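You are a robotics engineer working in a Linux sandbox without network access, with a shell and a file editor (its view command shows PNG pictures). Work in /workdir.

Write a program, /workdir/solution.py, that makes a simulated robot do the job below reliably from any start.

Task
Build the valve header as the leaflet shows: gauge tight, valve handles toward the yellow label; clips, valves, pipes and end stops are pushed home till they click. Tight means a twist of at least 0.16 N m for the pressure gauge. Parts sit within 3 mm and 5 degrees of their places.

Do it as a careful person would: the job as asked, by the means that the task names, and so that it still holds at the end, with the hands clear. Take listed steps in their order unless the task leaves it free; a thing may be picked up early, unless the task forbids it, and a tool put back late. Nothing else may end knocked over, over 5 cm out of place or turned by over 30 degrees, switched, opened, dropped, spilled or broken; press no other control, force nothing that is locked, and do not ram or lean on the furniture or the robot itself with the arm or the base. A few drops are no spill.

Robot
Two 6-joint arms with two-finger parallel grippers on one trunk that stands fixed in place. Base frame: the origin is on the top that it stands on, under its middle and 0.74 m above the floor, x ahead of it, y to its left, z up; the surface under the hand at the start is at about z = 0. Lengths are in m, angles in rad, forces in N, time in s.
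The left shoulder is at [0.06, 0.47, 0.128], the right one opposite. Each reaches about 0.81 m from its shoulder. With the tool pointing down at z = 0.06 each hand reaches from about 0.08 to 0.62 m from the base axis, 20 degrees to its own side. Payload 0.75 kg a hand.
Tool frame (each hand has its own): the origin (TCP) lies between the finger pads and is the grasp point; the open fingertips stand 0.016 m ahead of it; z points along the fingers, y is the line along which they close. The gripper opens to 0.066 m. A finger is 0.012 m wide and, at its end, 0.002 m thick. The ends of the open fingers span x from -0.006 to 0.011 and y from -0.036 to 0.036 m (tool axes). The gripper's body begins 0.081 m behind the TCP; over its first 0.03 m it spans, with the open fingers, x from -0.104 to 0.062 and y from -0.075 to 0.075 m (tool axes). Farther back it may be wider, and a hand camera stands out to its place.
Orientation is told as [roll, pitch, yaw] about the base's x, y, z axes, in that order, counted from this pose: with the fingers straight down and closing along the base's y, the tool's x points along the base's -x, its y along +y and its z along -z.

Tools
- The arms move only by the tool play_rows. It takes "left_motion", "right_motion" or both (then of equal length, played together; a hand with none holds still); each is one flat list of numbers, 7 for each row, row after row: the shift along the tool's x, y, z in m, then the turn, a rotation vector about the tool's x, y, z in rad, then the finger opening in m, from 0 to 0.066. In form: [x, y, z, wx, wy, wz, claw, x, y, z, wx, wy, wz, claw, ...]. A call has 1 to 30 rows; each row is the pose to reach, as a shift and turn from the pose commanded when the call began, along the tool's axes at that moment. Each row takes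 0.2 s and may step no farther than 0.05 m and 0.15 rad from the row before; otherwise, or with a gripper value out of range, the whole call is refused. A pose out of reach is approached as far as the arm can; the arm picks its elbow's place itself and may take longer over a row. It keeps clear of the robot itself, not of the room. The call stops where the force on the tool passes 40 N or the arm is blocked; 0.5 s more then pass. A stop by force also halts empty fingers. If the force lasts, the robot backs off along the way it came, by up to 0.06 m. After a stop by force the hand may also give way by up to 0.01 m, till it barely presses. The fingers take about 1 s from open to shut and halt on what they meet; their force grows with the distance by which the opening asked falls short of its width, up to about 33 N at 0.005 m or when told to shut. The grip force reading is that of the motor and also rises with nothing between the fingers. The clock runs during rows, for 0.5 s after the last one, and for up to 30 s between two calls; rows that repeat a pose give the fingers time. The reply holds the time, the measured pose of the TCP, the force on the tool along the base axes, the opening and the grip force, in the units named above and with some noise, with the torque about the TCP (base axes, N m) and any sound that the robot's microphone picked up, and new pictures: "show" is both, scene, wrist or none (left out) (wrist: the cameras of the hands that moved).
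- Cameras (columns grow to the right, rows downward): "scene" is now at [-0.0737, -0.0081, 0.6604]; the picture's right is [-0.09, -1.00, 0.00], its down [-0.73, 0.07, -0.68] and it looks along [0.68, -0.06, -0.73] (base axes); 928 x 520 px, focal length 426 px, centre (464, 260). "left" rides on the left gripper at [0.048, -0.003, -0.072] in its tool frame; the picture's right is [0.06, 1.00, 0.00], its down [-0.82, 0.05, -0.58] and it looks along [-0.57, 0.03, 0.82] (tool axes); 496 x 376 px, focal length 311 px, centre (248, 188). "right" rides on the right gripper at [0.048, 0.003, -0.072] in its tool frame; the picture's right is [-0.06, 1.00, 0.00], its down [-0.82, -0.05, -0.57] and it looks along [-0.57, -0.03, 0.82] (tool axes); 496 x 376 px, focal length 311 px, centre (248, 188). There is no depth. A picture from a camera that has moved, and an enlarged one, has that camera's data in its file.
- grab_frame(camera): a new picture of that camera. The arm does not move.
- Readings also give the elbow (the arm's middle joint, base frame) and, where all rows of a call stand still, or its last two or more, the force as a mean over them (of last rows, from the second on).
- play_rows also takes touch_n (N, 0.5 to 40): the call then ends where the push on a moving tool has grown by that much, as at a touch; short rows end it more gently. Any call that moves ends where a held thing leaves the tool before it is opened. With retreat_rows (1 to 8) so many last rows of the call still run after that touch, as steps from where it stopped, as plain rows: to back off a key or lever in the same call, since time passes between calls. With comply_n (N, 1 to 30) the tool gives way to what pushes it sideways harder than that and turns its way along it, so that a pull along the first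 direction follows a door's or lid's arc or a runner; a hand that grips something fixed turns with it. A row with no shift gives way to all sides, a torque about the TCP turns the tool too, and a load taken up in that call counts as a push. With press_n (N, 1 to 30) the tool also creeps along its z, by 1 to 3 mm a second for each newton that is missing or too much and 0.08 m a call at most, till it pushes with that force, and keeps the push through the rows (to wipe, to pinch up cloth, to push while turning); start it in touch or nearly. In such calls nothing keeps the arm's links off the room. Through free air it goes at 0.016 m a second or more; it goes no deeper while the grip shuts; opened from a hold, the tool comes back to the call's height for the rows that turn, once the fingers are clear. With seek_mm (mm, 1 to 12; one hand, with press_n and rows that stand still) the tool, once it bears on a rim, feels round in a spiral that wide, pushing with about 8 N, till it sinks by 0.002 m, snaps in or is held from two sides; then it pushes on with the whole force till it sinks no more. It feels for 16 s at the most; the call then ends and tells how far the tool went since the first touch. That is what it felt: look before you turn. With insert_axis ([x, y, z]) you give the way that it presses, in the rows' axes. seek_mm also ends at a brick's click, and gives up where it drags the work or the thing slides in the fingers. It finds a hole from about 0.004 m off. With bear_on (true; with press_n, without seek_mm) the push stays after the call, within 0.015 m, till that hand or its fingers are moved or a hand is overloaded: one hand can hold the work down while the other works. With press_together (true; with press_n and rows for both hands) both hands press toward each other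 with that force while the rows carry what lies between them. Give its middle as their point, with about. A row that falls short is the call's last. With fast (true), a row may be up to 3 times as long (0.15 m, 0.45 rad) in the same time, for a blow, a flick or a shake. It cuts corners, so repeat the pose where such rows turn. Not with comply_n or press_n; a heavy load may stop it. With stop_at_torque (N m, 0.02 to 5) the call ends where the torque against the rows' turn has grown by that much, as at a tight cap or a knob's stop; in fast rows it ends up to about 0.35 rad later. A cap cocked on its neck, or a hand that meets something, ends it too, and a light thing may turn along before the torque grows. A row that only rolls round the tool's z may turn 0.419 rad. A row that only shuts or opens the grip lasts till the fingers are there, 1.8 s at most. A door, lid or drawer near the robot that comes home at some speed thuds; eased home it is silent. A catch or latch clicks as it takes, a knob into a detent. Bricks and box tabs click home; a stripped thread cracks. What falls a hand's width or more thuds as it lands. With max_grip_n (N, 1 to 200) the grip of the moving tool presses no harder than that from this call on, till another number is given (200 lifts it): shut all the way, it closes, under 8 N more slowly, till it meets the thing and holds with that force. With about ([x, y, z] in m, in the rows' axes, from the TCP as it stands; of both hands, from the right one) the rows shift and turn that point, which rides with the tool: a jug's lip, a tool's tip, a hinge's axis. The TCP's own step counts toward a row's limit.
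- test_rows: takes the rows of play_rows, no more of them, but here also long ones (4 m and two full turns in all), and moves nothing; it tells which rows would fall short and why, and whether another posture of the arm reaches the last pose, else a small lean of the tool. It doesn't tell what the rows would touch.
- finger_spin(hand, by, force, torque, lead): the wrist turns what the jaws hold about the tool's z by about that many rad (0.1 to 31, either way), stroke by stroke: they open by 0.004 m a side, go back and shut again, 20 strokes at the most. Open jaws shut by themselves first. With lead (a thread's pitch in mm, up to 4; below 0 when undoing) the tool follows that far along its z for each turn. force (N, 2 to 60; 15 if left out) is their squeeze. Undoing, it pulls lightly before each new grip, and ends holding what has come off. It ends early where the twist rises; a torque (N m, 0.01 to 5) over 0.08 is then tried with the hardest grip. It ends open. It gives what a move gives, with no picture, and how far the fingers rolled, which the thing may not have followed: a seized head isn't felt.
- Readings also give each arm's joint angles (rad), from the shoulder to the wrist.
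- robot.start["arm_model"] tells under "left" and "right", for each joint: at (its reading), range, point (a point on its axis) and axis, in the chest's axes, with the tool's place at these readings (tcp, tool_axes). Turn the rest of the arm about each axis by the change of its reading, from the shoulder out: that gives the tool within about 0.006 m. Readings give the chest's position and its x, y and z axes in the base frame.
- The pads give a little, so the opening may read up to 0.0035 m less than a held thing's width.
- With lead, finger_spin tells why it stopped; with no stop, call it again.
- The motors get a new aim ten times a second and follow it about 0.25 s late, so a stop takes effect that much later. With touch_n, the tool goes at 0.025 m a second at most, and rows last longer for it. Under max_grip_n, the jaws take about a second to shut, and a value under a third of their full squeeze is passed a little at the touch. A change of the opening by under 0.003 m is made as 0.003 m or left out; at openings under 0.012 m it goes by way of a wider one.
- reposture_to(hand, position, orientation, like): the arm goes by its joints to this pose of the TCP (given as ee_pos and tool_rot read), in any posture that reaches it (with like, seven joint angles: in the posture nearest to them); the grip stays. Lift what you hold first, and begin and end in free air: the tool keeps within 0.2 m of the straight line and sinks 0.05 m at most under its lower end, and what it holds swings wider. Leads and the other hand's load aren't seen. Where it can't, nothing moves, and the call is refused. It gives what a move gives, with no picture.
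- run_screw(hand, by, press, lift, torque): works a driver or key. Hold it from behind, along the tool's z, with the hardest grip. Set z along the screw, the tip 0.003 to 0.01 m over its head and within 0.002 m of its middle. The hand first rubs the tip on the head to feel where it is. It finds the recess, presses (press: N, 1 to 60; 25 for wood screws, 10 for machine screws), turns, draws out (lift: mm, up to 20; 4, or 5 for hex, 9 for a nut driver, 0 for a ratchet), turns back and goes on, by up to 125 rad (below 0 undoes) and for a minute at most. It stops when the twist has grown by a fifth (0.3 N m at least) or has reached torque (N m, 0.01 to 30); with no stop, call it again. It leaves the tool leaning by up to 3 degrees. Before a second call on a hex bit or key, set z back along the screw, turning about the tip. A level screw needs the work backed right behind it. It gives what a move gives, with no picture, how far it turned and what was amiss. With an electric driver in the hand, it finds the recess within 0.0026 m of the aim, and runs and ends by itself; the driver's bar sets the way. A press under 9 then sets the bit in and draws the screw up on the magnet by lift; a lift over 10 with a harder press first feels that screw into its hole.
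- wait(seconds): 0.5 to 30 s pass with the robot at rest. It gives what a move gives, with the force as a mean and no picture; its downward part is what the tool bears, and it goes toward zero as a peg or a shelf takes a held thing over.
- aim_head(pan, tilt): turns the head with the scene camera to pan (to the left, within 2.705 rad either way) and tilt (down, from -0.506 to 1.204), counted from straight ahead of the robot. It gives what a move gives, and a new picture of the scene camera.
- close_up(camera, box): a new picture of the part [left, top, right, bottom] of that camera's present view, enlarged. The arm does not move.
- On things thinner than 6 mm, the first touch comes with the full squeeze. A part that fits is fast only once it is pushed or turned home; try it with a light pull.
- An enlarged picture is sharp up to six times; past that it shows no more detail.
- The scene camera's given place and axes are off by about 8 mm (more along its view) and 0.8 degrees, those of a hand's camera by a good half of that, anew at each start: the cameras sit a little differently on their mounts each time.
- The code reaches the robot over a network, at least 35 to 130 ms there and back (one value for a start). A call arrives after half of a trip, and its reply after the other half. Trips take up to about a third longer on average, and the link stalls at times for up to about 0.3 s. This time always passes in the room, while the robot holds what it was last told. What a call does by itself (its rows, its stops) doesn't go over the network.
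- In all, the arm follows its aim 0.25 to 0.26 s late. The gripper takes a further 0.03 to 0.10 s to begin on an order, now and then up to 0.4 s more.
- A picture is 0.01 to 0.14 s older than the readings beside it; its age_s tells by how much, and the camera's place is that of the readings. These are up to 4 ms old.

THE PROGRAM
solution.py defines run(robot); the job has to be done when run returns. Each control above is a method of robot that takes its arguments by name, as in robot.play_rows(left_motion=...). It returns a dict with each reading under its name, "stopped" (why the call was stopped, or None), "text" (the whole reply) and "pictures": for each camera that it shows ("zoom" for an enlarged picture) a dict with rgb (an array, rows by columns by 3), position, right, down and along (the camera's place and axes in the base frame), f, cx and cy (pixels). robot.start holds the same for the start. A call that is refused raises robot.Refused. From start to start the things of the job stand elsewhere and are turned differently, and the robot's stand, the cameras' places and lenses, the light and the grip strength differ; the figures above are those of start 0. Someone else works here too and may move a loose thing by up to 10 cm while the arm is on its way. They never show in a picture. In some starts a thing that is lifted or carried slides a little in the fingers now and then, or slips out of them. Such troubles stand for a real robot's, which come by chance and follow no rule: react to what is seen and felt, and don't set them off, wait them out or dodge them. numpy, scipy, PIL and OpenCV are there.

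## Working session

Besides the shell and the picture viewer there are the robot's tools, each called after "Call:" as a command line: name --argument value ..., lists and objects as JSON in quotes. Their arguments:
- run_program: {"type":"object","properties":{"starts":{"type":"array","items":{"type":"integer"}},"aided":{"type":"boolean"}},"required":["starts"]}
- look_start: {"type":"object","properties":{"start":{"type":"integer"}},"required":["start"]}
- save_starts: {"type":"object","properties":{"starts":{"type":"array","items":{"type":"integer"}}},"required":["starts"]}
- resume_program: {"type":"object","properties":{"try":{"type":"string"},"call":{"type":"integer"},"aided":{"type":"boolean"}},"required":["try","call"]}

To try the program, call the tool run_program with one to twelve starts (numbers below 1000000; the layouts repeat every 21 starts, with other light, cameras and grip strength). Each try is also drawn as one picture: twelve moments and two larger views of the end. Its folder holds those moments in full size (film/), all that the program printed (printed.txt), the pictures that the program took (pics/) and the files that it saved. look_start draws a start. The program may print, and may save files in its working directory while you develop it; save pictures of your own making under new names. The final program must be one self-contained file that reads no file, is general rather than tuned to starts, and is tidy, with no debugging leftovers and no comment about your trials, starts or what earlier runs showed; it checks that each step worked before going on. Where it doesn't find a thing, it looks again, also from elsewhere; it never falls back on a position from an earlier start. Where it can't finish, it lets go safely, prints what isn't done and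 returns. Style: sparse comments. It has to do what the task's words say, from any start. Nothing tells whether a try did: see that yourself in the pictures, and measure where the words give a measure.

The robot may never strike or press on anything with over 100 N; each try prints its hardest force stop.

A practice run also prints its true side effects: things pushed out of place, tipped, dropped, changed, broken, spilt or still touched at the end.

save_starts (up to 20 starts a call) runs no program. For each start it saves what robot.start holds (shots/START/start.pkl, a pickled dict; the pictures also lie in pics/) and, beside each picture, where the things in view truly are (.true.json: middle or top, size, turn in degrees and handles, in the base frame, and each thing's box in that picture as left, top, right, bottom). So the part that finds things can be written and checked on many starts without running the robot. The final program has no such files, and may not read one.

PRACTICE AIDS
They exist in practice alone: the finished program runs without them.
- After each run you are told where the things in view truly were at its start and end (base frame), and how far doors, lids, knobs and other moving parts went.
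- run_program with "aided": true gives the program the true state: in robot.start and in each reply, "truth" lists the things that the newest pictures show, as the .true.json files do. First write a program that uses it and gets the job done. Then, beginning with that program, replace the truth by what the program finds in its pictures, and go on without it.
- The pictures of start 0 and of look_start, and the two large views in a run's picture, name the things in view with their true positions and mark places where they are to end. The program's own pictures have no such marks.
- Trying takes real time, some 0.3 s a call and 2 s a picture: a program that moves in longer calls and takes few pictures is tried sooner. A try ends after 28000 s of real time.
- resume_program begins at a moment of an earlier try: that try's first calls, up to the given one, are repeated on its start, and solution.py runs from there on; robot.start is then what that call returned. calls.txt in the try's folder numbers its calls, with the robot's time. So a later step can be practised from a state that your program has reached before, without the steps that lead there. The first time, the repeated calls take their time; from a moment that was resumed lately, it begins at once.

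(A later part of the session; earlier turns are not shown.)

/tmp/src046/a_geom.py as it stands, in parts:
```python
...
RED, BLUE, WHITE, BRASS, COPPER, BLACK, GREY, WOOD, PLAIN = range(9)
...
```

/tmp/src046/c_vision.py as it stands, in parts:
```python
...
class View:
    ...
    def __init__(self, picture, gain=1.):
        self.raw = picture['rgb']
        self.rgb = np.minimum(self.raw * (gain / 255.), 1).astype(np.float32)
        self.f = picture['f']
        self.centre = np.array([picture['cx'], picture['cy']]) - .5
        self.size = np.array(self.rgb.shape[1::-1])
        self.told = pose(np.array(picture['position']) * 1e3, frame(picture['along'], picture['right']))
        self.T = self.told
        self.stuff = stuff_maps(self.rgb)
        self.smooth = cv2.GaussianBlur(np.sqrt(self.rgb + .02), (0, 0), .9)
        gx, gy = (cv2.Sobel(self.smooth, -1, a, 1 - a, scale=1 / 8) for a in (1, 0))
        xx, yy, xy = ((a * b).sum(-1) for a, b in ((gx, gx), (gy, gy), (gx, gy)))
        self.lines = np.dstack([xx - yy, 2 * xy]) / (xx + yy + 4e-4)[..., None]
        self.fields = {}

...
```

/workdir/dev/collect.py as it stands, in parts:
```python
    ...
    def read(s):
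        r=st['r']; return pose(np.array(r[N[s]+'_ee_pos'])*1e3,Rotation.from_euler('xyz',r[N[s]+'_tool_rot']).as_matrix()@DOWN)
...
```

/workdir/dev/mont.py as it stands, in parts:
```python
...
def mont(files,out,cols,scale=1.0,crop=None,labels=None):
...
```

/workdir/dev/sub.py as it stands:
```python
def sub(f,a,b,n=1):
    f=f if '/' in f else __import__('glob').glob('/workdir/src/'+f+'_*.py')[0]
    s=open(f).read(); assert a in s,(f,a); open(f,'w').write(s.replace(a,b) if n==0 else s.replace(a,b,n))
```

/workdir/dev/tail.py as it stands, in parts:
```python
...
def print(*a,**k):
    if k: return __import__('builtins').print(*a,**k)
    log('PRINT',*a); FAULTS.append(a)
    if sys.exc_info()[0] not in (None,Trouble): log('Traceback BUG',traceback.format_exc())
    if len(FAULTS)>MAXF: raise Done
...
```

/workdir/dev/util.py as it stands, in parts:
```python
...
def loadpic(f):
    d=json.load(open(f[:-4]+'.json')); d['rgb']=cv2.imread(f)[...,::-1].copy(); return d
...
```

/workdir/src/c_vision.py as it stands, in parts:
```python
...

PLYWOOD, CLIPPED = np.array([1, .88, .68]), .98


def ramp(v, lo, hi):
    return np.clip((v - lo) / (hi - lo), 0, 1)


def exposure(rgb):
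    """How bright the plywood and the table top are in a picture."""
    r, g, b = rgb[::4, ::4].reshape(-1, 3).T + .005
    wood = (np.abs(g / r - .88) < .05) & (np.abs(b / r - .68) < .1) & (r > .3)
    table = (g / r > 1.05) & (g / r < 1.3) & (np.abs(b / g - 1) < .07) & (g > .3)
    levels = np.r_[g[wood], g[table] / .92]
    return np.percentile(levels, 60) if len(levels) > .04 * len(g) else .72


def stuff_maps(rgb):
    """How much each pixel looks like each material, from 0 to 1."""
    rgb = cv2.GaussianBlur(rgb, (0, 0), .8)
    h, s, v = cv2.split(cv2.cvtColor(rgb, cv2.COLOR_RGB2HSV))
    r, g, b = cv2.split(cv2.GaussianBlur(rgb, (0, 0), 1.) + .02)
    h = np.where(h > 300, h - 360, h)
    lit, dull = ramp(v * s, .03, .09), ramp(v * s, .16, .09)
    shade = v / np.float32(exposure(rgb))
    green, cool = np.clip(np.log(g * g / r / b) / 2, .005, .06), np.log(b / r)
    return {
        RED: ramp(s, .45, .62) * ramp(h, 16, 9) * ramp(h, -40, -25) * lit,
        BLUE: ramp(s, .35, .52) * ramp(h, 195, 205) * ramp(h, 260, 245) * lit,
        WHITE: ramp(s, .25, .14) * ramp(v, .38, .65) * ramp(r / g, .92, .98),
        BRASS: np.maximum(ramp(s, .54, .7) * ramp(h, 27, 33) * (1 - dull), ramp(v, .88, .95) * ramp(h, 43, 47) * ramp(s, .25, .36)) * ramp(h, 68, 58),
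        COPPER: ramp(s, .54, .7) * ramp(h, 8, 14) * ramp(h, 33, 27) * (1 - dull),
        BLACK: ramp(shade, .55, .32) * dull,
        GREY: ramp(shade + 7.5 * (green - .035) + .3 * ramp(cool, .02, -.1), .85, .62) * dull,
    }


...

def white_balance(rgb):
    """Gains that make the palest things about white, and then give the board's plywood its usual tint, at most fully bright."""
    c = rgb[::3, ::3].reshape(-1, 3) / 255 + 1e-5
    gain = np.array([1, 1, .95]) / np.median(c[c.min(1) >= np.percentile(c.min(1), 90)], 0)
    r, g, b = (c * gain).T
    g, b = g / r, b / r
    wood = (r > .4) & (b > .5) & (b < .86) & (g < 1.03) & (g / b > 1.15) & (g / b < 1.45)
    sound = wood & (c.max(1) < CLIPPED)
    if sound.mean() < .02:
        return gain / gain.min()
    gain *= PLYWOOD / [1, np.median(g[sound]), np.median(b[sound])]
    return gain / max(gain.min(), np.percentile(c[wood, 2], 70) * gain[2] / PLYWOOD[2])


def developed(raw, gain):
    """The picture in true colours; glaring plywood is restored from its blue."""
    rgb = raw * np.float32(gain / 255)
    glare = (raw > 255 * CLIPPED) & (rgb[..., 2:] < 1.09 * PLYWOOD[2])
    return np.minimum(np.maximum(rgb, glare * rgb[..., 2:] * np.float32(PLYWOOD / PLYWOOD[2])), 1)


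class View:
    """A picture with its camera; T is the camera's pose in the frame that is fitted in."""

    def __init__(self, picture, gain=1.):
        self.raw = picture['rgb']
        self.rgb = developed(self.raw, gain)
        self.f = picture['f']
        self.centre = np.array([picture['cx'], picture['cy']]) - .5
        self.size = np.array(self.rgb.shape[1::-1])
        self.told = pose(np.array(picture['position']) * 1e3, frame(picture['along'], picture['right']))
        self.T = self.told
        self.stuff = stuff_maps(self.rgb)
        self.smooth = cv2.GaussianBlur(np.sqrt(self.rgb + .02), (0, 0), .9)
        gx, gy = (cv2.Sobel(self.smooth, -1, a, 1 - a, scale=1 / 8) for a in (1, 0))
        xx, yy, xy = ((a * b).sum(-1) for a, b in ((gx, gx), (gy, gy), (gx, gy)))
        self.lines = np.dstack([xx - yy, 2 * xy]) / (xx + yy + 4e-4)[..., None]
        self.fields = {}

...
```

View /workdir/view/m.png

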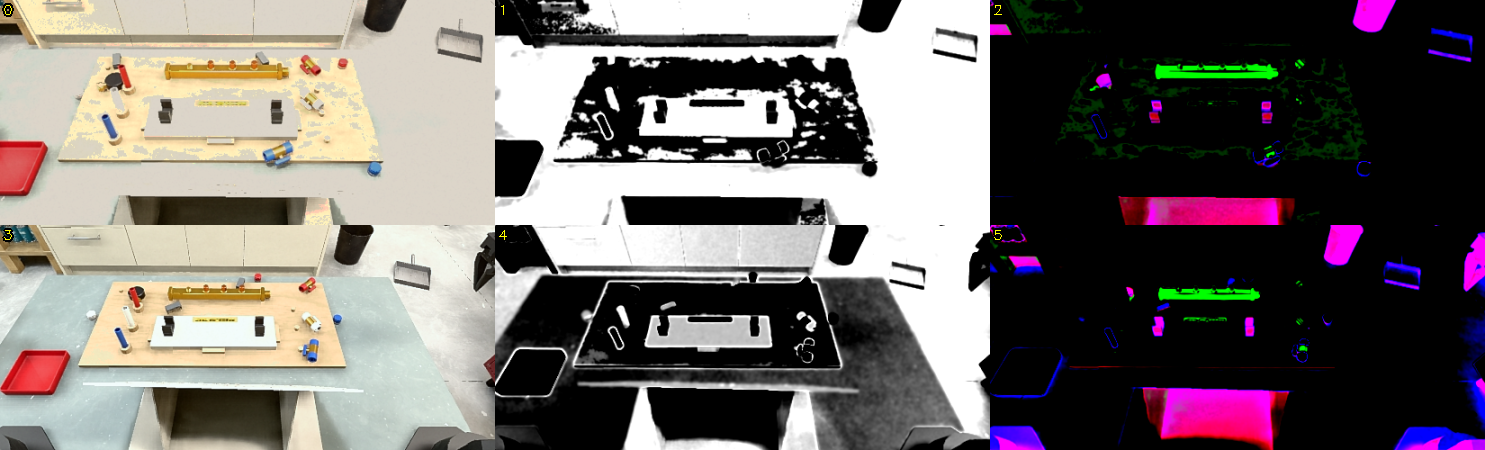

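```bash
cd /workdir; cat > /tmp/e.py <<'E'
exec(open('dev/sub.py').read())
s=open('src/c_vision.py').read()
a=s.index('def white_balance'); b=s.index('class View')
s=s[:a]+'''def white_balance(rgb):
    """Gains that make the palest things about white, and then give the board's plywood its usual tint."""
    c = rgb[::3, ::3].reshape(-1, 3) + 1e-3
    gain = np.array([1, 1, .95]) / np.median(c[c.min(1) >= np.percentile(c.min(1), 90)], 0)
    r, g, b = (c * gain).T
    g, b = g / r, b / r
    wood = (r > .4) & (c.max(1) < 250) & (b > .5) & (b < .86) & (g < 1.03) & (g / b > 1.15) & (g / b < 1.45)
    if wood.mean() > .02:
        gain *= [1, .88 / np.median(g[wood]), .68 / np.median(b[wood])]
    return gain / gain.min()


'''+s[b:]
s=s.replace("developed(self.raw, gain)","np.minimum(self.raw * (gain / 255.), 1).astype(np.float32)")
s=s.replace('''PLYWOOD, CLIPPED = np.array([1, .88, .68]), .98


''','')
open('src/c_vision.py','w').write(s)
sub('c','''    """How bright the plywood and the table top are in a picture."""
''','''    """How bright the plywood and the table top are in a picture; where the plywood glares, its blue tells."""
''')
sub('c','''    table = (g / r > 1.05) & (g / r < 1.3) & (np.abs(b / g - 1) < .07) & (g > .3)
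    levels = np.r_[g[wood], g[table] / .92]
''','''    glare = (r > .99) & (g > .9) & (np.abs(b / g - .82) < .09)
    table = (g / r > 1.05) & (g / r < 1.3) & (np.abs(b / g - 1) < .07) & (g > .3)
    levels = np.r_[g[wood & ~glare], b[glare] / .773, g[table] / .92]
''')
sub('c','''    shade = v / np.float32(exposure(rgb))
''','''    level = float(exposure(rgb))
    shade, tint = v / level, min(1 - .773 * level, .32)
''')
sub('c',"WHITE: ramp(s, .25, .14)","WHITE: ramp(s / tint, .78, .44)")
E
python3 /tmp/e.py; cat > /tmp/t4.py <<'E'
exec(open('/workdir/dev/rep.py').read())
ims=[]
for run in ('052_start1061','052_start1059','052_start1057'):
    d=f'/workdir/runs/{run}/'
    zoom=cv2.imread(d+'p0004_zoom.png')[...,::-1]; g=white_balance(zoom)
    P=loadpic(d+'pics/000_scene.png')
    v=View(dict(P,rgb=cv2.resize(cv2.imread(d+'p0003_scene.png')[190:340,260:660,::-1],None,fx=1.3,fy=1.3)),g); print(g,exposure(v.rgb),exposure(View(dict(P,rgb=zoom),g).rgb))
    ims+=[(v.rgb[...,::-1]*255).astype(np.uint8),cv2.cvtColor((v.stuff[WHITE]*255).astype(np.uint8),cv2.COLOR_GRAY2BGR),(np.dstack([v.stuff[k] for k in (GREY,BRASS,BLACK)])*255).astype(np.uint8)]
mont(ims,'/workdir/view/m.png',3,1)
E
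python3 /tmp/t4.py
```

```text
[1.09 1.06 1.  ] 1.1428608 1.1073486
[1.   1.04 1.04] 0.9507517 0.88890857
[1.   1.07 1.23] 0.9293826 0.83819973
```

View /workdir/view/m.png

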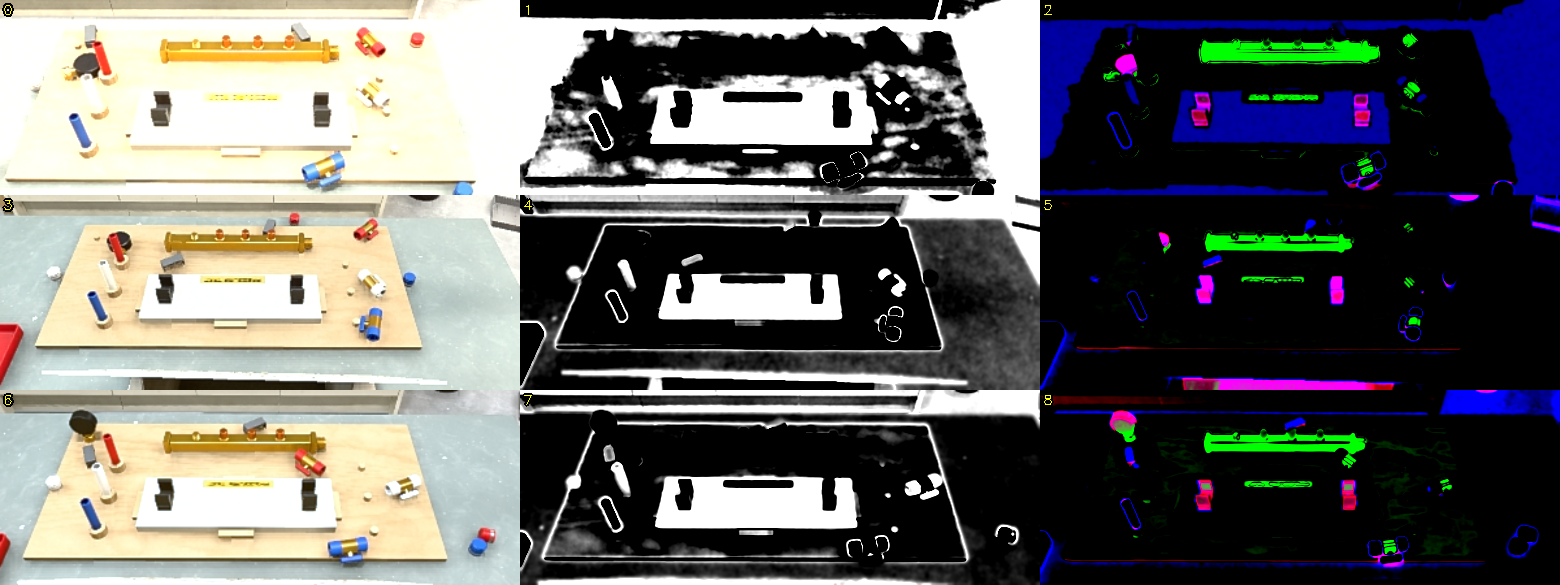

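```bash
cd /workdir && ls && cat mk.sh && wc -l src/*.py && sed -n 1,140p src/c_vision.py
```

```text
__pycache__
dev
mk.sh
pics
runs
shots
solution.py
src
start0
view
#!/bin/bash
cd /workdir; cat src/*.py "$@" > solution.py
python3 dev/names.py
   233 src/a_geom.py
   153 src/b_parts.py
   268 src/c_vision.py
   121 src/d_arm.py
   205 src/e_bench.py
   276 src/f_hand.py
   355 src/g_plan.py
   264 src/h_eyes.py
   502 src/i_job.py
  2377 total


# ---------------------------------------------------------------- pictures

def ramp(v, lo, hi):
    return np.clip((v - lo) / (hi - lo), 0, 1)


def exposure(rgb):
    """How bright the plywood and the table top are in a picture; where the plywood glares, its blue tells."""
    r, g, b = rgb[::4, ::4].reshape(-1, 3).T + .005
    wood = (np.abs(g / r - .88) < .05) & (np.abs(b / r - .68) < .1) & (r > .3)
    glare = (r > .99) & (g > .9) & (np.abs(b / g - .82) < .09)
    table = (g / r > 1.05) & (g / r < 1.3) & (np.abs(b / g - 1) < .07) & (g > .3)
    levels = np.r_[g[wood & ~glare], b[glare] / .773, g[table] / .92]
    return np.percentile(levels, 60) if len(levels) > .04 * len(g) else .72


def stuff_maps(rgb):
    """How much each pixel looks like each material, from 0 to 1."""
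    rgb = cv2.GaussianBlur(rgb, (0, 0), .8)
    h, s, v = cv2.split(cv2.cvtColor(rgb, cv2.COLOR_RGB2HSV))
    r, g, b = cv2.split(cv2.GaussianBlur(rgb, (0, 0), 1.) + .02)
    h = np.where(h > 300, h - 360, h)
    lit, dull = ramp(v * s, .03, .09), ramp(v * s, .16, .09)
    level = float(exposure(rgb))
    shade, tint = v / level, min(1 - .773 * level, .32)
    green, cool = np.clip(np.log(g * g / r / b) / 2, .005, .06), np.log(b / r)
    return {
        RED: ramp(s, .45, .62) * ramp(h, 16, 9) * ramp(h, -40, -25) * lit,
        BLUE: ramp(s, .35, .52) * ramp(h, 195, 205) * ramp(h, 260, 245) * lit,
        WHITE: ramp(s / tint, .78, .44) * ramp(v, .38, .65) * ramp(r / g, .92, .98),
        BRASS: np.maximum(ramp(s, .54, .7) * ramp(h, 27, 33) * (1 - dull), ramp(v, .88, .95) * ramp(h, 43, 47) * ramp(s, .25, .36)) * ramp(h, 68, 58),
        COPPER: ramp(s, .54, .7) * ramp(h, 8, 14) * ramp(h, 33, 27) * (1 - dull),
        BLACK: ramp(shade, .55, .32) * dull,
        GREY: ramp(shade + 7.5 * (green - .035) + .3 * ramp(cool, .02, -.1), .85, .62) * dull,
    }


def sample(image, uv):
    uv = uv.astype(np.float32)
    return cv2.remap(image, uv[..., 0], uv[..., 1], cv2.INTER_LINEAR, borderMode=cv2.BORDER_REPLICATE)


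def white_balance(rgb):
    """Gains that make the palest things about white, and then give the board's plywood its usual tint."""
    c = rgb[::3, ::3].reshape(-1, 3) + 1e-3
    gain = np.array([1, 1, .95]) / np.median(c[c.min(1) >= np.percentile(c.min(1), 90)], 0)
    r, g, b = (c * gain).T
    g, b = g / r, b / r
    wood = (r > .4) & (c.max(1) < 250) & (b > .5) & (b < .86) & (g < 1.03) & (g / b > 1.15) & (g / b < 1.45)
    if wood.mean() > .02:
        gain *= [1, .88 / np.median(g[wood]), .68 / np.median(b[wood])]
    return gain / gain.min()


class View:
    """A picture with its camera; T is the camera's pose in the frame that is fitted in."""

    def __init__(self, picture, gain=1.):
        self.raw = picture['rgb']
        self.rgb = np.minimum(self.raw * (gain / 255.), 1).astype(np.float32)
        self.f = picture['f']
        self.centre = np.array([picture['cx'], picture['cy']]) - .5
        self.size = np.array(self.rgb.shape[1::-1])
        self.told = pose(np.array(picture['position']) * 1e3, frame(picture['along'], picture['right']))
        self.T = self.told
        self.stuff = stuff_maps(self.rgb)
        self.smooth = cv2.GaussianBlur(np.sqrt(self.rgb + .02), (0, 0), .9)
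        gx, gy = (cv2.Sobel(self.smooth, -1, a, 1 - a, scale=1 / 8) for a in (1, 0))
        xx, yy, xy = ((a * b).sum(-1) for a, b in ((gx, gx), (gy, gy), (gx, gy)))
        self.lines = np.dstack([xx - yy, 2 * xy]) / (xx + yy + 4e-4)[..., None]
        self.fields = {}

    @property
    def eye(self):
        return self.T[:3, 3]

    def project(self, P):
        L = (P - self.eye) @ self.T[:3, :3]
        return self.centre + self.f * L[..., :2] / np.maximum(L[..., 2:], 1)

    def depth(self, P):
        return (P - self.eye) @ self.T[:3, 2]

    def rays(self, uv):
        d = (np.asarray(uv, float) - self.centre) / self.f
        return d @ self.T[:3, :2].T + self.T[:3, 2]

    def on_level(self, uv, z):
        d = self.rays(uv)
        return self.eye + d * (z - self.eye[2]) / d[..., 2:]

    def inside(self, uv, margin=3):
        return ((uv > margin) & (uv < self.size - 1 - margin)).all(-1)

    def paint(self, shape, scale):
        """The pixels that a shape covers, in the picture shrunk by scale."""
        mask = np.zeros(np.round(self.size[::-1] / scale).astype(int), np.uint8)
        for P in shape.hulls():
            if self.depth(P).min() > 5:
                uv = np.clip((self.project(P) + .5) / scale - .5, -1e4, 1e4)
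                cv2.fillConvexPoly(mask, cv2.convexHull(np.round(uv * 4).astype(np.int32)), 1, shift=2)
        return mask

    def field(self, stuff, blur, uv):
        """Slope of a material's map, or doubled edge direction, about 1 on a clean edge."""
        k = 1 if blur < 3 else 2 if blur < 6 else 4
        if (stuff, blur) not in self.fields:
            m = self.lines if stuff is None else self.stuff[stuff]
            m = cv2.GaussianBlur(cv2.resize(m, None, fx=1 / k, fy=1 / k, interpolation=cv2.INTER_AREA), (0, 0), blur / k)
            if stuff is not None:
                m = np.dstack([cv2.Sobel(m, -1, a, 1 - a) for a in (1, 0)])
            self.fields[stuff, blur] = m * np.float32(.5 + blur / 2 if stuff is None else (blur + .3) * 2.5 / 8 / k)
        return sample(self.fields[stuff, blur], (uv + .5) / k - .5)


class Edges:
    """The visible edge points of a shape in a view, with the material on either side."""

    def __init__(self, view, shape, others=None, most=500):
        self.view = view
        k, u, d = shape.outline(view.eye)
        P = shape.points(k, u)
        keep = np.flatnonzero(view.inside(view.project(P)) & (view.depth(P) > 15))
        keep = keep[shape.cast(view.eye, P[keep], .08)[1] > 1 - .4 / view.depth(P[keep])]
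        if len(keep) > 1.5 * most:
            keep = keep[np.linspace(0, len(keep) - 1, int(1.5 * most)).astype(int)]
        k, u, d, P = k[keep], u[keep], d[keep], P[keep]
        uv, z = view.project(P), view.depth(P)
        t = view.project(P + .1 * np.einsum('nij,nj->ni', shape.R[k], d)) - uv
        n = unit(np.c_[-t[:, 1], t[:, 0]])
        good = np.linalg.norm(t, axis=1) * z / view.f > .02
        whole = shape + others
        sides = []
        for s in (-1, 1):
            first, far = whole.cast(view.eye, view.eye + view.rays(uv + 2 * s * n) * z[:, None])
            sides.append(np.where(np.isfinite(far), whole.stuff[first], -1))
            good &= ~((first >= len(shape.kind)) & (far < 1 - 6 / z))
        self.k, self.u, self.P, self.uv, self.z, self.n = (a[good] for a in (k, u, P, uv, z, n))
```

```bash
cd /workdir && python3 - <<'E'
exec(open('dev/sub.py').read())
sub('src/c_vision.py', "ramp(cool, .02, -.1), .85, .62) * dull,", "ramp(cool, .02, -.1), .85, .62) * dull * ramp(v, .97, .87),")
E
sed -n 1,502p src/i_job.py
```

```text
# ---------------------------------------------------------------- the job

ORDER = ['header', 'first clip', 'second clip', 'gauge', 'blue valve', 'white valve', 'red valve',
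         'red pipe', 'white pipe', 'blue pipe', 'red stop', 'white stop', 'blue stop']
SEAT = {'header': 43.5, 'clip': 44.5, 'gauge': 18.5, 'valve': 16.5, 'pipe': 43.5, 'stop': 69.5}
SUNK = {'header': 4.5, 'clip': 4.8, 'gauge': 3.3, 'valve': 11., 'pipe': 11., 'stop': 11.}
HOVER, TAPS = 6., 9


class Job:
    def __init__(self, robot):
        self.robot, self.bench = robot, Bench()
        self.hands = [Hand(robot, side) for side in (LEFT, RIGHT)]
        self.hands[0].other, self.hands[1].other = self.hands[::-1]
        self.eyes = Eyes(robot, self.bench, self.hands)
        self.current = None

    def travel(self, hand, T, opening=None):
        q, room = hand.solve(T)
        if room < -.05:
            raise Trouble('out of reach')
        obstacles = self.bench.shape(hand.held) + hand.other.shape()
        hand.follow(route(hand, q, obstacles, hand.width if opening is None else opening), opening)

    def park(self, hand):
        if not hand.parked():
            self.travel(hand, park_pose(hand.side))

    def prepare(self):
        for hand in self.hands:
            hand.rest_at(inverse(hand.side, park_pose(hand.side))[0])
        self.eyes.find_bench()
        middle = self.bench.mount[:3, 3]
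        for hand in self.hands:
            shots, s = [], hand.side
            for at, lean, yaw, opening in (((-60, -120, 200), (0, 0), 0, OPEN), ((-10, -40, 170), (.1, .5), .9, 44),
                                           ((0, -130, 150), (.4, .4), -.3, 28)):
                R = frame([lean[0], lean[1] * s, -1], -heading(yaw * s))
                self.travel(hand, pose(middle + np.array(at) * [1, s, 1], R), opening)
                shots.append((self.robot.grab_frame(camera=hand.name)['pictures'][hand.name], hand.q, hand.width))
            self.eyes.calibrate(hand, shots)
            self.park(hand)

    def goals(self, part):
        bench = self.bench
        if part.kind == 'header':
            return [bench.mount @ pose(SEAT['header'] * Z)]
        if part.kind == 'clip':
            places = [bench.mount @ pose([0, y, SEAT['clip']]) for y in (-SADDLE_Y, SADDLE_Y)]
            return [T for T in places if not any(p.kind == 'clip' and p.home and norm((p.T - T)[:3, 3]) < 20 for p in bench.parts)]
        header = bench['header'].T
        if part.kind == 'gauge':
            return [header @ pose([0, STUD_Y, SEAT['gauge']])]
        kinds = ['valve', 'pipe', 'stop']
        return [header @ pose([0, SPIGOT_Y[part.colour], sum(SEAT[k] for k in kinds[:kinds.index(part.kind) + 1])])]

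    def planner(self, part):
        """The plan for the part that is being fitted; any other is only set aside."""
        if part is self.current:
            goals = self.goals(part)
        else:
            foot = np.r_[part.centre()[:2], apply(part.T, part.skin)[:, 2].min()]
            wanted = foot if self.current is None or self.current.T is None else self.current.centre()
            spots = [spot for spot in free_spots(self.bench, part) if norm(spot - foot) > 70 and norm(spot - wanted) > 130]
            goals = [shifted(part.T, spot - foot) for spot in spots]
        return Planner(self.bench, self.hands, part, goals, [goals[0] @ FLIP] * (part.kind == 'header'))

    def choose(self, part):
        """The plan for the part, or for a loose neighbour without which it is much easier to take."""
        plan = self.planner(part).pick()
        options = [(plan.cost, plan)]
        loose = [p for p in self.bench.parts if p is not part and not p.home and p.T is not None and plan.cost > HARD]
        apart = lambda p: p.shape.at(p.T).distance(apply(part.T, part.skin)).min()
        for other in sorted(loose, key=apart)[:3]:
            aside, T = self.planner(other).pick(), other.T
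            anyway = 90 + apart(other) if apart(other) < 70 else np.inf
            other.T = None
            options.append((REGRIP + aside.cost + min(self.planner(part).pick().cost, anyway), aside))
            other.T = T
        cost, plan = min(options, key=lambda option: option[0])
        if not np.isfinite(cost):
            part.doubt()
            raise Trouble(f'the {part.name} cannot be taken as it lies')
        return plan

    def opening(self, hand, tool, width, part):
        """How wide the fingers can open round a part without touching its neighbours."""
        q = hand.solve(np.array([tool @ pose(-back * Z) for back in (0, 10, 25)]))[0]
        others = self.bench.shape(part)
        choices = np.minimum(width + np.linspace(SPARE, SNUG, 3), OPEN)
        return max(choices, key=lambda w: clearance(others, hand.points(q, w), RADII + WARY, 1).min() + w / 6)

    def take(self, plan):
        hand, part = plan.hand, plan.part
        self.park(hand.other)
        part.failed.append((hand.side, part.T @ plan.grip))
        self.grasp(hand, part, plan.grip, plan.width, 3.5 if plan.way is None else 6.5)
        return hand

    def drag(self, plan):
        hand = self.take(plan)
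        hand.follow(hand.solve(np.array([shifted(hand.pose(), v) for v in plan.way]))[0])
        self.release(hand)
        plan.part.failed = []
        plan.part.forget()
        self.clear()

    def pick(self, plan):
        hand, part = self.take(plan), plan.part
        self.raise_part(hand)
        self.check_hold(hand)
        hand.firm, part.failed, part.used = plan.firm, [], part.used + [(hand.side, plan.grip)]
        return hand

    def sight(self, hand, part, enough):
        """Makes sure, by the hand camera, of how a loose part lies."""
        eyes, view = self.eyes, hand.view(part.centre(), part.radius + 12)
        T = eyes.spot(view, part, eyes.carried(hand), part.T, enough)
        if T is None:
            part.doubt()
            raise Trouble(f'the {part.name} is not to be seen')
        before, part.T = part.T, eyes.ends(view, part, T, eyes.carried(hand))
        if unlike(part, before, part.T) > 1:
            raise Trouble(f'the {part.name} does not lie as thought')

    def grasp(self, hand, part, G, width, over=3.5):
        self.travel(hand, part.T @ G @ pose(-BACK * Z), self.opening(hand, part.T @ G, width, part))
        for back in (BACK, 22):
            if back < BACK:
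                hand.slide(part.T @ G @ pose(-back * Z), 15)
            self.eyes.locate(hand, without=None if part.home else part)
            if not part.home:
                self.sight(hand, part, .75 if back == BACK else .35)
        if hand.reach(part.T @ G, 8, 2) > 5:
            raise Trouble(f'the fingers do not get round the {part.name}')
        hand.jaws(0)
        skew = part.kind == 'clip' and abs(G[1, 1]) > .7
        if not (20 if skew else width) - 3.5 < hand.width + 1.2 < width + over:
            raise Trouble(f'the grip on the {part.name} missed')
        hand.held, hand.grip, hand.span = part, inv(part.T) @ hand.pose(), hand.width
        hand.grip = hand.grip @ pose((inv(hand.grip) @ G)[1, 3] * Y)
        if skew and hand.width < 23:
            hand.grip = turn(swing(hand.grip[:3, 1], G[1, 1] * Y), apply(hand.grip, PAD)) @ hand.grip

    def check_hold(self, hand):
        if hand.width < hand.span - 8:
            hand.lose()
        if hand.held is None:
            raise Trouble('it slipped out of the fingers')
        self.eyes.check_grip(hand)

    def raise_part(self, hand):
        """Lifts the gripped part; if it stays down, lets go of it and trusts the arm with less."""
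        part, T = hand.held, hand.pose()
        hand.load = part.weight
        if not hand.lift(lift_of(part)) and hand.held is not None:
            if part.weight > HEAVY:
                hand.strength = max(535., min(hand.strength, hand.strain(hand.q)) - 10)
            hand.trim[:] = 0
            hand.slide(T, 4)
            self.release(hand)
            raise Trouble('it does not come up')

    def release(self, hand, T=None):
        part = hand.held
        part.T = hand.pose() @ inv(hand.grip) if T is None else T
        hand.held, hand.load = None, 0.
        hand.jaws(self.opening(hand, hand.pose(), hand.width + 1.5, part))
        self.withdraw(hand)

    def withdraw(self, hand):
        """Draws the open fingers back from what lies between them."""
        T = hand.pose()
        back, inward = -T[:3, 2], unit((shoulder(hand.side) - T[:3, 3]) * [1, 1, 0])
        for v in (BACK * back, 35 * back, 30 * back + 15 * inward, 30 * Z, 20 * back):
            if hand.can_slide(shifted(T, v)):
                hand.slide(shifted(T, v), 10)
                break
        if hand.astray:
            hand.rest_at(hand.q)

    def bring_over(self, hand, T):
        self.travel(hand, T @ hand.grip)
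        self.check_hold(hand)
        self.eyes.locate(hand)

    def put_down(self, hand, T):
        if hand.held.foot(T) > RAISED:
            self.enter(hand, T)
            return self.release(hand, T)
        self.bring_over(hand, shifted(T, lift_of(hand.held) * Z))
        hand.slide(shifted(T, 6 * Z) @ hand.grip, 10)
        hand.slide(shifted(T, -3 * Z) @ hand.grip, 1.5, learn=False)
        hand.bear(0)
        self.release(hand)

    def align(self, hand, goal, height):
        """Brings the held part to a height over its goal; returns the tool's pose for the goal."""
        part = hand.held
        want = shifted(goal, height * Z)
        tool = want @ hand.grip
        for _ in range(3):
            hand.slide(tool, 6)
            T, _ = self.eyes.held_pose(hand, want[:3, 3], 150 if part.kind == 'header' else 35)
            if part.round:
                want = pose(want[:3, 3], frame(want[:3, 2], T[:3, 0]))
            v, w = gap(T, want)
            tool = want @ inv(T) @ hand.pose()
            if norm(v[:2]) < 1.3 and abs(v[2]) < 3 and norm(w) < 1.5 * DEG:
                break
        return shifted(tool, -height * Z)

    def feel(self, hand, tool):
        """Taps the held part on the rim of its seat, each time where the seat most likely is, till it sinks in."""
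        part, kind = hand.held, hand.held.kind
        depth, slack = DEPTH[kind], {'header': (1.2, 9, 1), 'clip': (1.4, 1.1, 1)}.get(kind, (1, 1, 1))
        where = lambda: ((hand.pose() - tool) @ inv(hand.grip))[:3, 3]
        spots = np.mgrid[-4:4.1:.4, -4:4.1:.4, :1].reshape(3, -1).T
        fits = lambda at, within: np.exp(-np.sum(((spots - at[..., None, :] * [1, 1, 0]) / within) ** 2, -1))
        odds, drift, top = fits(np.zeros(3), 2.2), np.zeros(3), depth + 4
        for _ in range(TAPS // 2 if part.round else TAPS):
            aim = spots[(fits(spots, slack) @ odds).argmax()]
            low = shifted(tool, aim - drift + (depth - 7) * Z)
            hand.tap(low, tool[2, 3] + top, 4.5 * part.round)
            at = where()
            if kind == 'clip' and at[2] > depth - 3:
                hand.wriggle(low, (low @ inv(hand.grip))[:3, 3])
            if where()[2] < depth - 3:
                return True
            odds *= 1 - .9 * fits(at, slack)
            if kind == 'clip':
                between_ribs = fits(at, (1.6, 99, 1))
                odds *= .2 + (between_ribs if at[2] < depth + 1.5 else 1 - between_ribs)
            drift += np.clip((at - aim) * [.4, .4, 0], -.5, .5)
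            top = (hand.pose() - tool)[2, 3] + 3.5

    def sway(self, colour, p):
        """How far the leaning stack of a colour has taken a point aside."""
        for part in self.bench.parts:
            if part.home and part.colour:
                part.T = self.goals(part)[0]
        valve = self.bench[colour + ' valve']
        own = apply(inv(valve.T), p)
        self.eyes.leans()
        return (apply(valve.T, own) - p) * [1, 1, 0]

    def enter(self, hand, goal):
        """Lowers the held part into its seat; returns the tool's pose for the goal."""
        part = hand.held
        for _ in range(6 if part.round else 3):
            aside = self.sway(part.colour, goal[:3, 3] + DEPTH[part.kind] * Z) if part.round else 0 * Z
            self.bring_over(hand, shifted(goal, aside + lift_of(part) * Z))
            tool = self.align(hand, shifted(goal, aside), DEPTH[part.kind] + HOVER)
            height = lambda: (hand.pose() - tool)[2, 3]
            if self.feel(hand, tool):
                hand.slide(shifted(hand.pose(), -(height() + 1) * Z), 2.5, learn=False)
                if height() < SUNK[part.kind]:
                    return shifted(tool, -aside)
            hand.slide(shifted(hand.pose(), (lift_of(part) - height()) * Z), 4)
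            if part.round:
                hand.rise(30)
        raise Trouble('it does not go in')

    def push(self, hand, lowest):
        """Pushes down ever harder till something snaps, or till the tool has sunk too far."""
        force = 7.
        for reading in (23, 30, 34, 37, 42, None):
            if 'snap' in hand.heard or hand.pose()[2, 3] < lowest or hand.bear(force) or reading is None:
                break
            force += np.clip((reading - hand.force[2]) / 1.45, 1.5, 10)
        hand.bear(0)
        return 'snap' in hand.heard

    def press(self, part):
        """Presses a part home with the tips of the shut fingers."""
        top = apply(part.T, part.skin)[:, 2].max()
        tip = np.r_[part.T[:2, 3], top]
        turns = [rot(lean * DEG * heading(a)) @ rot(yaw * Z) @ DOWN for lean in (0, 10, 20)
                 for a in np.arange(0, 2 * PI, PI / 4 if lean else 7) for yaw in np.arange(0, 2 * PI, PI / 6)]
        tools = np.array([pose(tip - R @ TIP, R) for R in turns])
        planner = self.planner(part)
        cost = np.array([planner.rate(h, tools, np.full(len(tools), -SNUG), True, purpose=LIFT) for h in self.hands]) + 8 * (1 + tools[:, 2, 2])
        if not np.isfinite(cost.min()):
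            return False
        h, i = np.unravel_index(cost.argmin(), cost.shape)
        hand, tool = self.hands[h], tools[i]
        hand.heard = ''
        self.park(hand.other)
        self.travel(hand, shifted(tool, 22 * Z), 0)
        self.eyes.locate(hand)
        hand.reach(shifted(tool, 5 * Z), 5)
        hand.slide(shifted(tool, -5 * Z), 1.5, learn=False)
        part.home = self.push(hand, tool[2, 3] - 16)
        self.withdraw(hand)
        return part.home

    def screw(self, part):
        """Turns the gauge tight in half turns, holding it from above by its faces or by its rim."""
        planner, pinches, options = self.planner(part), ((22.5, 42, 1), (50, 45, 0)), []
        for hand, lean, side, (width, z, along) in itertools.product(self.hands, (0, 3, 6, 9), (-1, 1), pinches):
            pinch = apply(part.T, [.8, 0, z])
            outward = unit((pinch - shoulder(hand.side)) * [1, 1, 0])
            R = frame(np.tan(lean * DEG) * outward - Z, side * part.T[:3, along])
            tool = pose(pinch - R[:, 2] * PAD[2], R)
            q, room = hand.solve(np.array([tool @ turn(a * Z) for a in np.linspace(0, PI, 9)]))
            if room.min() > .1 and np.abs(np.diff(q, axis=0)).max() < 1:
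                cost = planner.rate(hand, tool[None], np.array([OPEN]), True, purpose=LIFT)[0]
                options.append((cost + lean / 2 + width / 10, hand, tool, width))
        cost, hand, tool, width = min(options, key=lambda o: o[0], default=(np.inf,) * 4)
        if not np.isfinite(cost):
            raise Trouble('no grip to turn it with')
        self.park(hand.other)
        self.grasp(hand, part, inv(part.T) @ tool, width)
        hand.held = None
        for stroke in range(10):
            hand.bear(2)
            start = hand.q[5]
            twist = hand.twist(PI)
            part.T = part.T @ turn(-abs(hand.q[5] - start) * Z) @ pose(-.75 * Z)
            hand.bear(0)
            hand.jaws(OPEN)
            if twist > TIGHT:
                break
            hand.send([hand.aim @ turn(-PI * Z)])
            hand.jaws(0)
        part.home = twist > TIGHT
        self.withdraw(hand)
        return part.home

    def fit_part(self, hand, goal):
        part = hand.held
        hand.heard, hand.firm = '', False
        tool = self.enter(hand, goal)
        part.home = part.kind not in ('header', 'gauge') and self.push(hand, tool[2, 3] - 4)
        part.set_in = 0 if part.home else 4 if part.kind == 'gauge' else 2
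        if part.round:
            self.centre(hand, tool)
        self.release(hand, goal)

    def centre(self, hand, tool):
        """Takes the tool sideways over a pose, and with it the stack that it holds."""
        for _ in range(2):
            v = (tool - hand.pose())[:3, 3] * [1, 1, 0]
            if norm(v) > .8:
                hand.slide(shifted(hand.pose(), v), .7, learn=False)

    def upright(self, stop):
        """Whether a finished stack stands straight; if not, it is set right by its end stop."""
        goal = self.goals(stop)[0]
        if norm(self.sway(stop.colour, stop.centre(goal))) < 2.2:
            return True
        hand = self.take_fitted(stop)
        self.centre(hand, pose(goal[:3, 3], stop.T[:3, :3]) @ hand.grip)
        self.release(hand, goal)
        self.park(hand)

    def square(self, valve):
        """Whether a fitted valve's handle faces the label; if not, the valve is turned on its spigot."""
        goal, hand = self.goals(valve)[0], self.overlook(valve.centre(), 140)
        self.eyes.facing(hand, valve)
        off = gap(valve.T, goal)[1]
        if norm(off) < 3 * DEG:
            return True
        hand = self.take_fitted(valve)
        hand.slide(turn(off, goal[:3, 3]) @ hand.pose(), 3, learn=False)
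        self.release(hand, goal)

    def take_fitted(self, part):
        plan = self.planner(part).pick()
        if not np.isfinite(plan.cost):
            raise Trouble('there is no room to take hold of it')
        return self.take(plan)

    def fasten(self, part):
        """Works on a part that sits in its place but is not fast yet; in the end it is taken out again."""
        part.set_in -= 1
        for hand in self.hands:
            self.park(hand)
        if not self.eyes.seated(part):
            part.set_in = 0
            raise Trouble('it does not sit in its place')
        part.home = part.kind == 'header' or (self.screw if part.kind == 'gauge' else self.press)(part)
        if not part.home:
            if not part.set_in and part.kind == 'valve':
                part.T, part.lead = part.T @ UPEND['valve'], 0.
            raise Trouble('it is not fast')

    def advance(self, part):
        """Takes the part one step on: to its place, or to where it can be taken anew."""
        hand = next((h for h in self.hands if h.held is not None), None)
        if hand is None:
            if part.T is None:
                self.search(part)
            if part.set_in and part.foot(part.T) > RAISED:
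                return self.fasten(part)
            part.set_in = 0
            plan = self.choose(part)
            if plan.way is not None:
                return self.drag(plan)
            hand = self.pick(plan)
        T, twin, final = self.planner(hand.held).put(hand, hand.firm)
        hand.grip = twin @ hand.grip
        (self.fit_part if final and hand.held is part else self.put_down)(hand, T)

    def overlook(self, p, height=240):
        """Brings a hand camera as straight over a point as it will go."""
        hand = self.hands[int(p[1] < 0)]
        self.park(hand.other)
        aside = np.c_[RNG.normal(size=(600, 2)) * 110, RNG.uniform(height, height + 90, 600)]
        tools = np.array([pose(p + v, frame(-v, RNG.normal(size=3))) for v in aside]) @ inv(hand.lens)
        q, room = hand.solve(tools)
        free = (room > .2) & (clearance(self.bench.shape(), hand.points(q, OPEN), RADII + WARY) > 20)
        cost = np.linalg.norm(aside[:, :2], axis=1) + 30 * np.abs(q - hand.q).max(1)
        self.travel(hand, tools[np.where(free, cost, np.inf).argmin()], OPEN)
        return hand

    def search(self, part):
        """Looks for a part that the head does not see with the hand cameras."""
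        places = [np.array([x, side * y, 20.]) for side in (1, -1) for y in (130, 390) for x in (580, 380)]
        for p in [part.centre(T) for T in part.hints] + places:
            hand = self.overlook(p)
            self.eyes.inspect(part, self.eyes.scan([self.eyes.locate(hand)], part, self.eyes.carried(hand)), hand)
            if part.T is not None:
                return
        part.missed = []
        raise Trouble(f'the {part.name} is not to be found')

    def clear(self):
        """Takes the empty hands out of the way and looks at the bench."""
        for hand in self.hands:
            if hand.held is None:
                self.park(hand)
        self.eyes.survey()

    def recover(self):
        for hand in self.hands:
            if hand.width < hand.span - 8:
                hand.lose()
            if hand.held is not None and not hand.load:
                self.release(hand)
            if hand.held is not None:
                try:
                    return hand.rise(25 if hand.pose()[2, 3] < 250 else 2)
                except Trouble:
                    hand.held and self.release(hand)
            if hand.astray or clearance(self.bench.shape(), hand.points(hand.q[None], hand.width), RADII)[0] < 12:
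                hand.jaws(hand.width + SPARE)
                self.withdraw(hand)
        self.clear()

    def install(self, part):
        if not part.home:
            self.advance(part)
        if part.home:
            self.clear()
        return part.home

    def persist(self, step, name, times):
        """Repeats a step on a part till it is done, and sets things in order after each fault."""
        self.current, fault = self.bench[name], False
        for _ in range(times):
            try:
                if fault:
                    fault = False
                    self.recover()
                if step(self.current):
                    return
            except Exception as why:
                print(f'{name}: {why}')
                fault = True
        raise Trouble(f'the {name} is not in its place')

    def give_up(self):
        """Sets down whatever is held and takes the hands away."""
        self.current = None
        for hand in self.hands:
            try:
                if hand.held is not None:
                    T, twin, _ = self.planner(hand.held).put(hand, True)
                    hand.grip = twin @ hand.grip
                    self.put_down(hand, T)
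                self.park(hand)
            except (Trouble, self.robot.Refused) as why:
                print(f'{hand.name} hand: {why}')


def run(robot):
    job = Job(robot)
    try:
        job.prepare()
        for name in ORDER:
            job.persist(job.install, name, 20)
            if 'valve' in name:
                job.persist(job.square, name, 6)
        for name in ORDER[-3:]:
            job.persist(job.upright, name, 4)
        print('The valve header is built.')
    except (Trouble, robot.Refused) as why:
        job.give_up()
        print(f'Not done: {why}. Not fitted:', ', '.join(name for name in ORDER if not job.bench[name].home) or 'nothing')
```

```bash
cd /workdir && (time python3 dev/fb.py 047) 2>&1 | tail -40
```

```text
Traceback (most recent call last):
  File "/workdir/dev/fb.py", line 4, in <module>
    e=episodes(run)[0]; job,a,k=restore(e); job.eyes.robot=Mosaic(e); t0=time.time(); sc={}
      ~~~~~~~~^^^^^
  File "<string>", line 4, in episodes
FileNotFoundError: [Errno 2] No such file or directory: '/workdir/runs/047/episodes.pkl'

real	0m0.485s
user	0m0.604s
sys	0m0.047s
```

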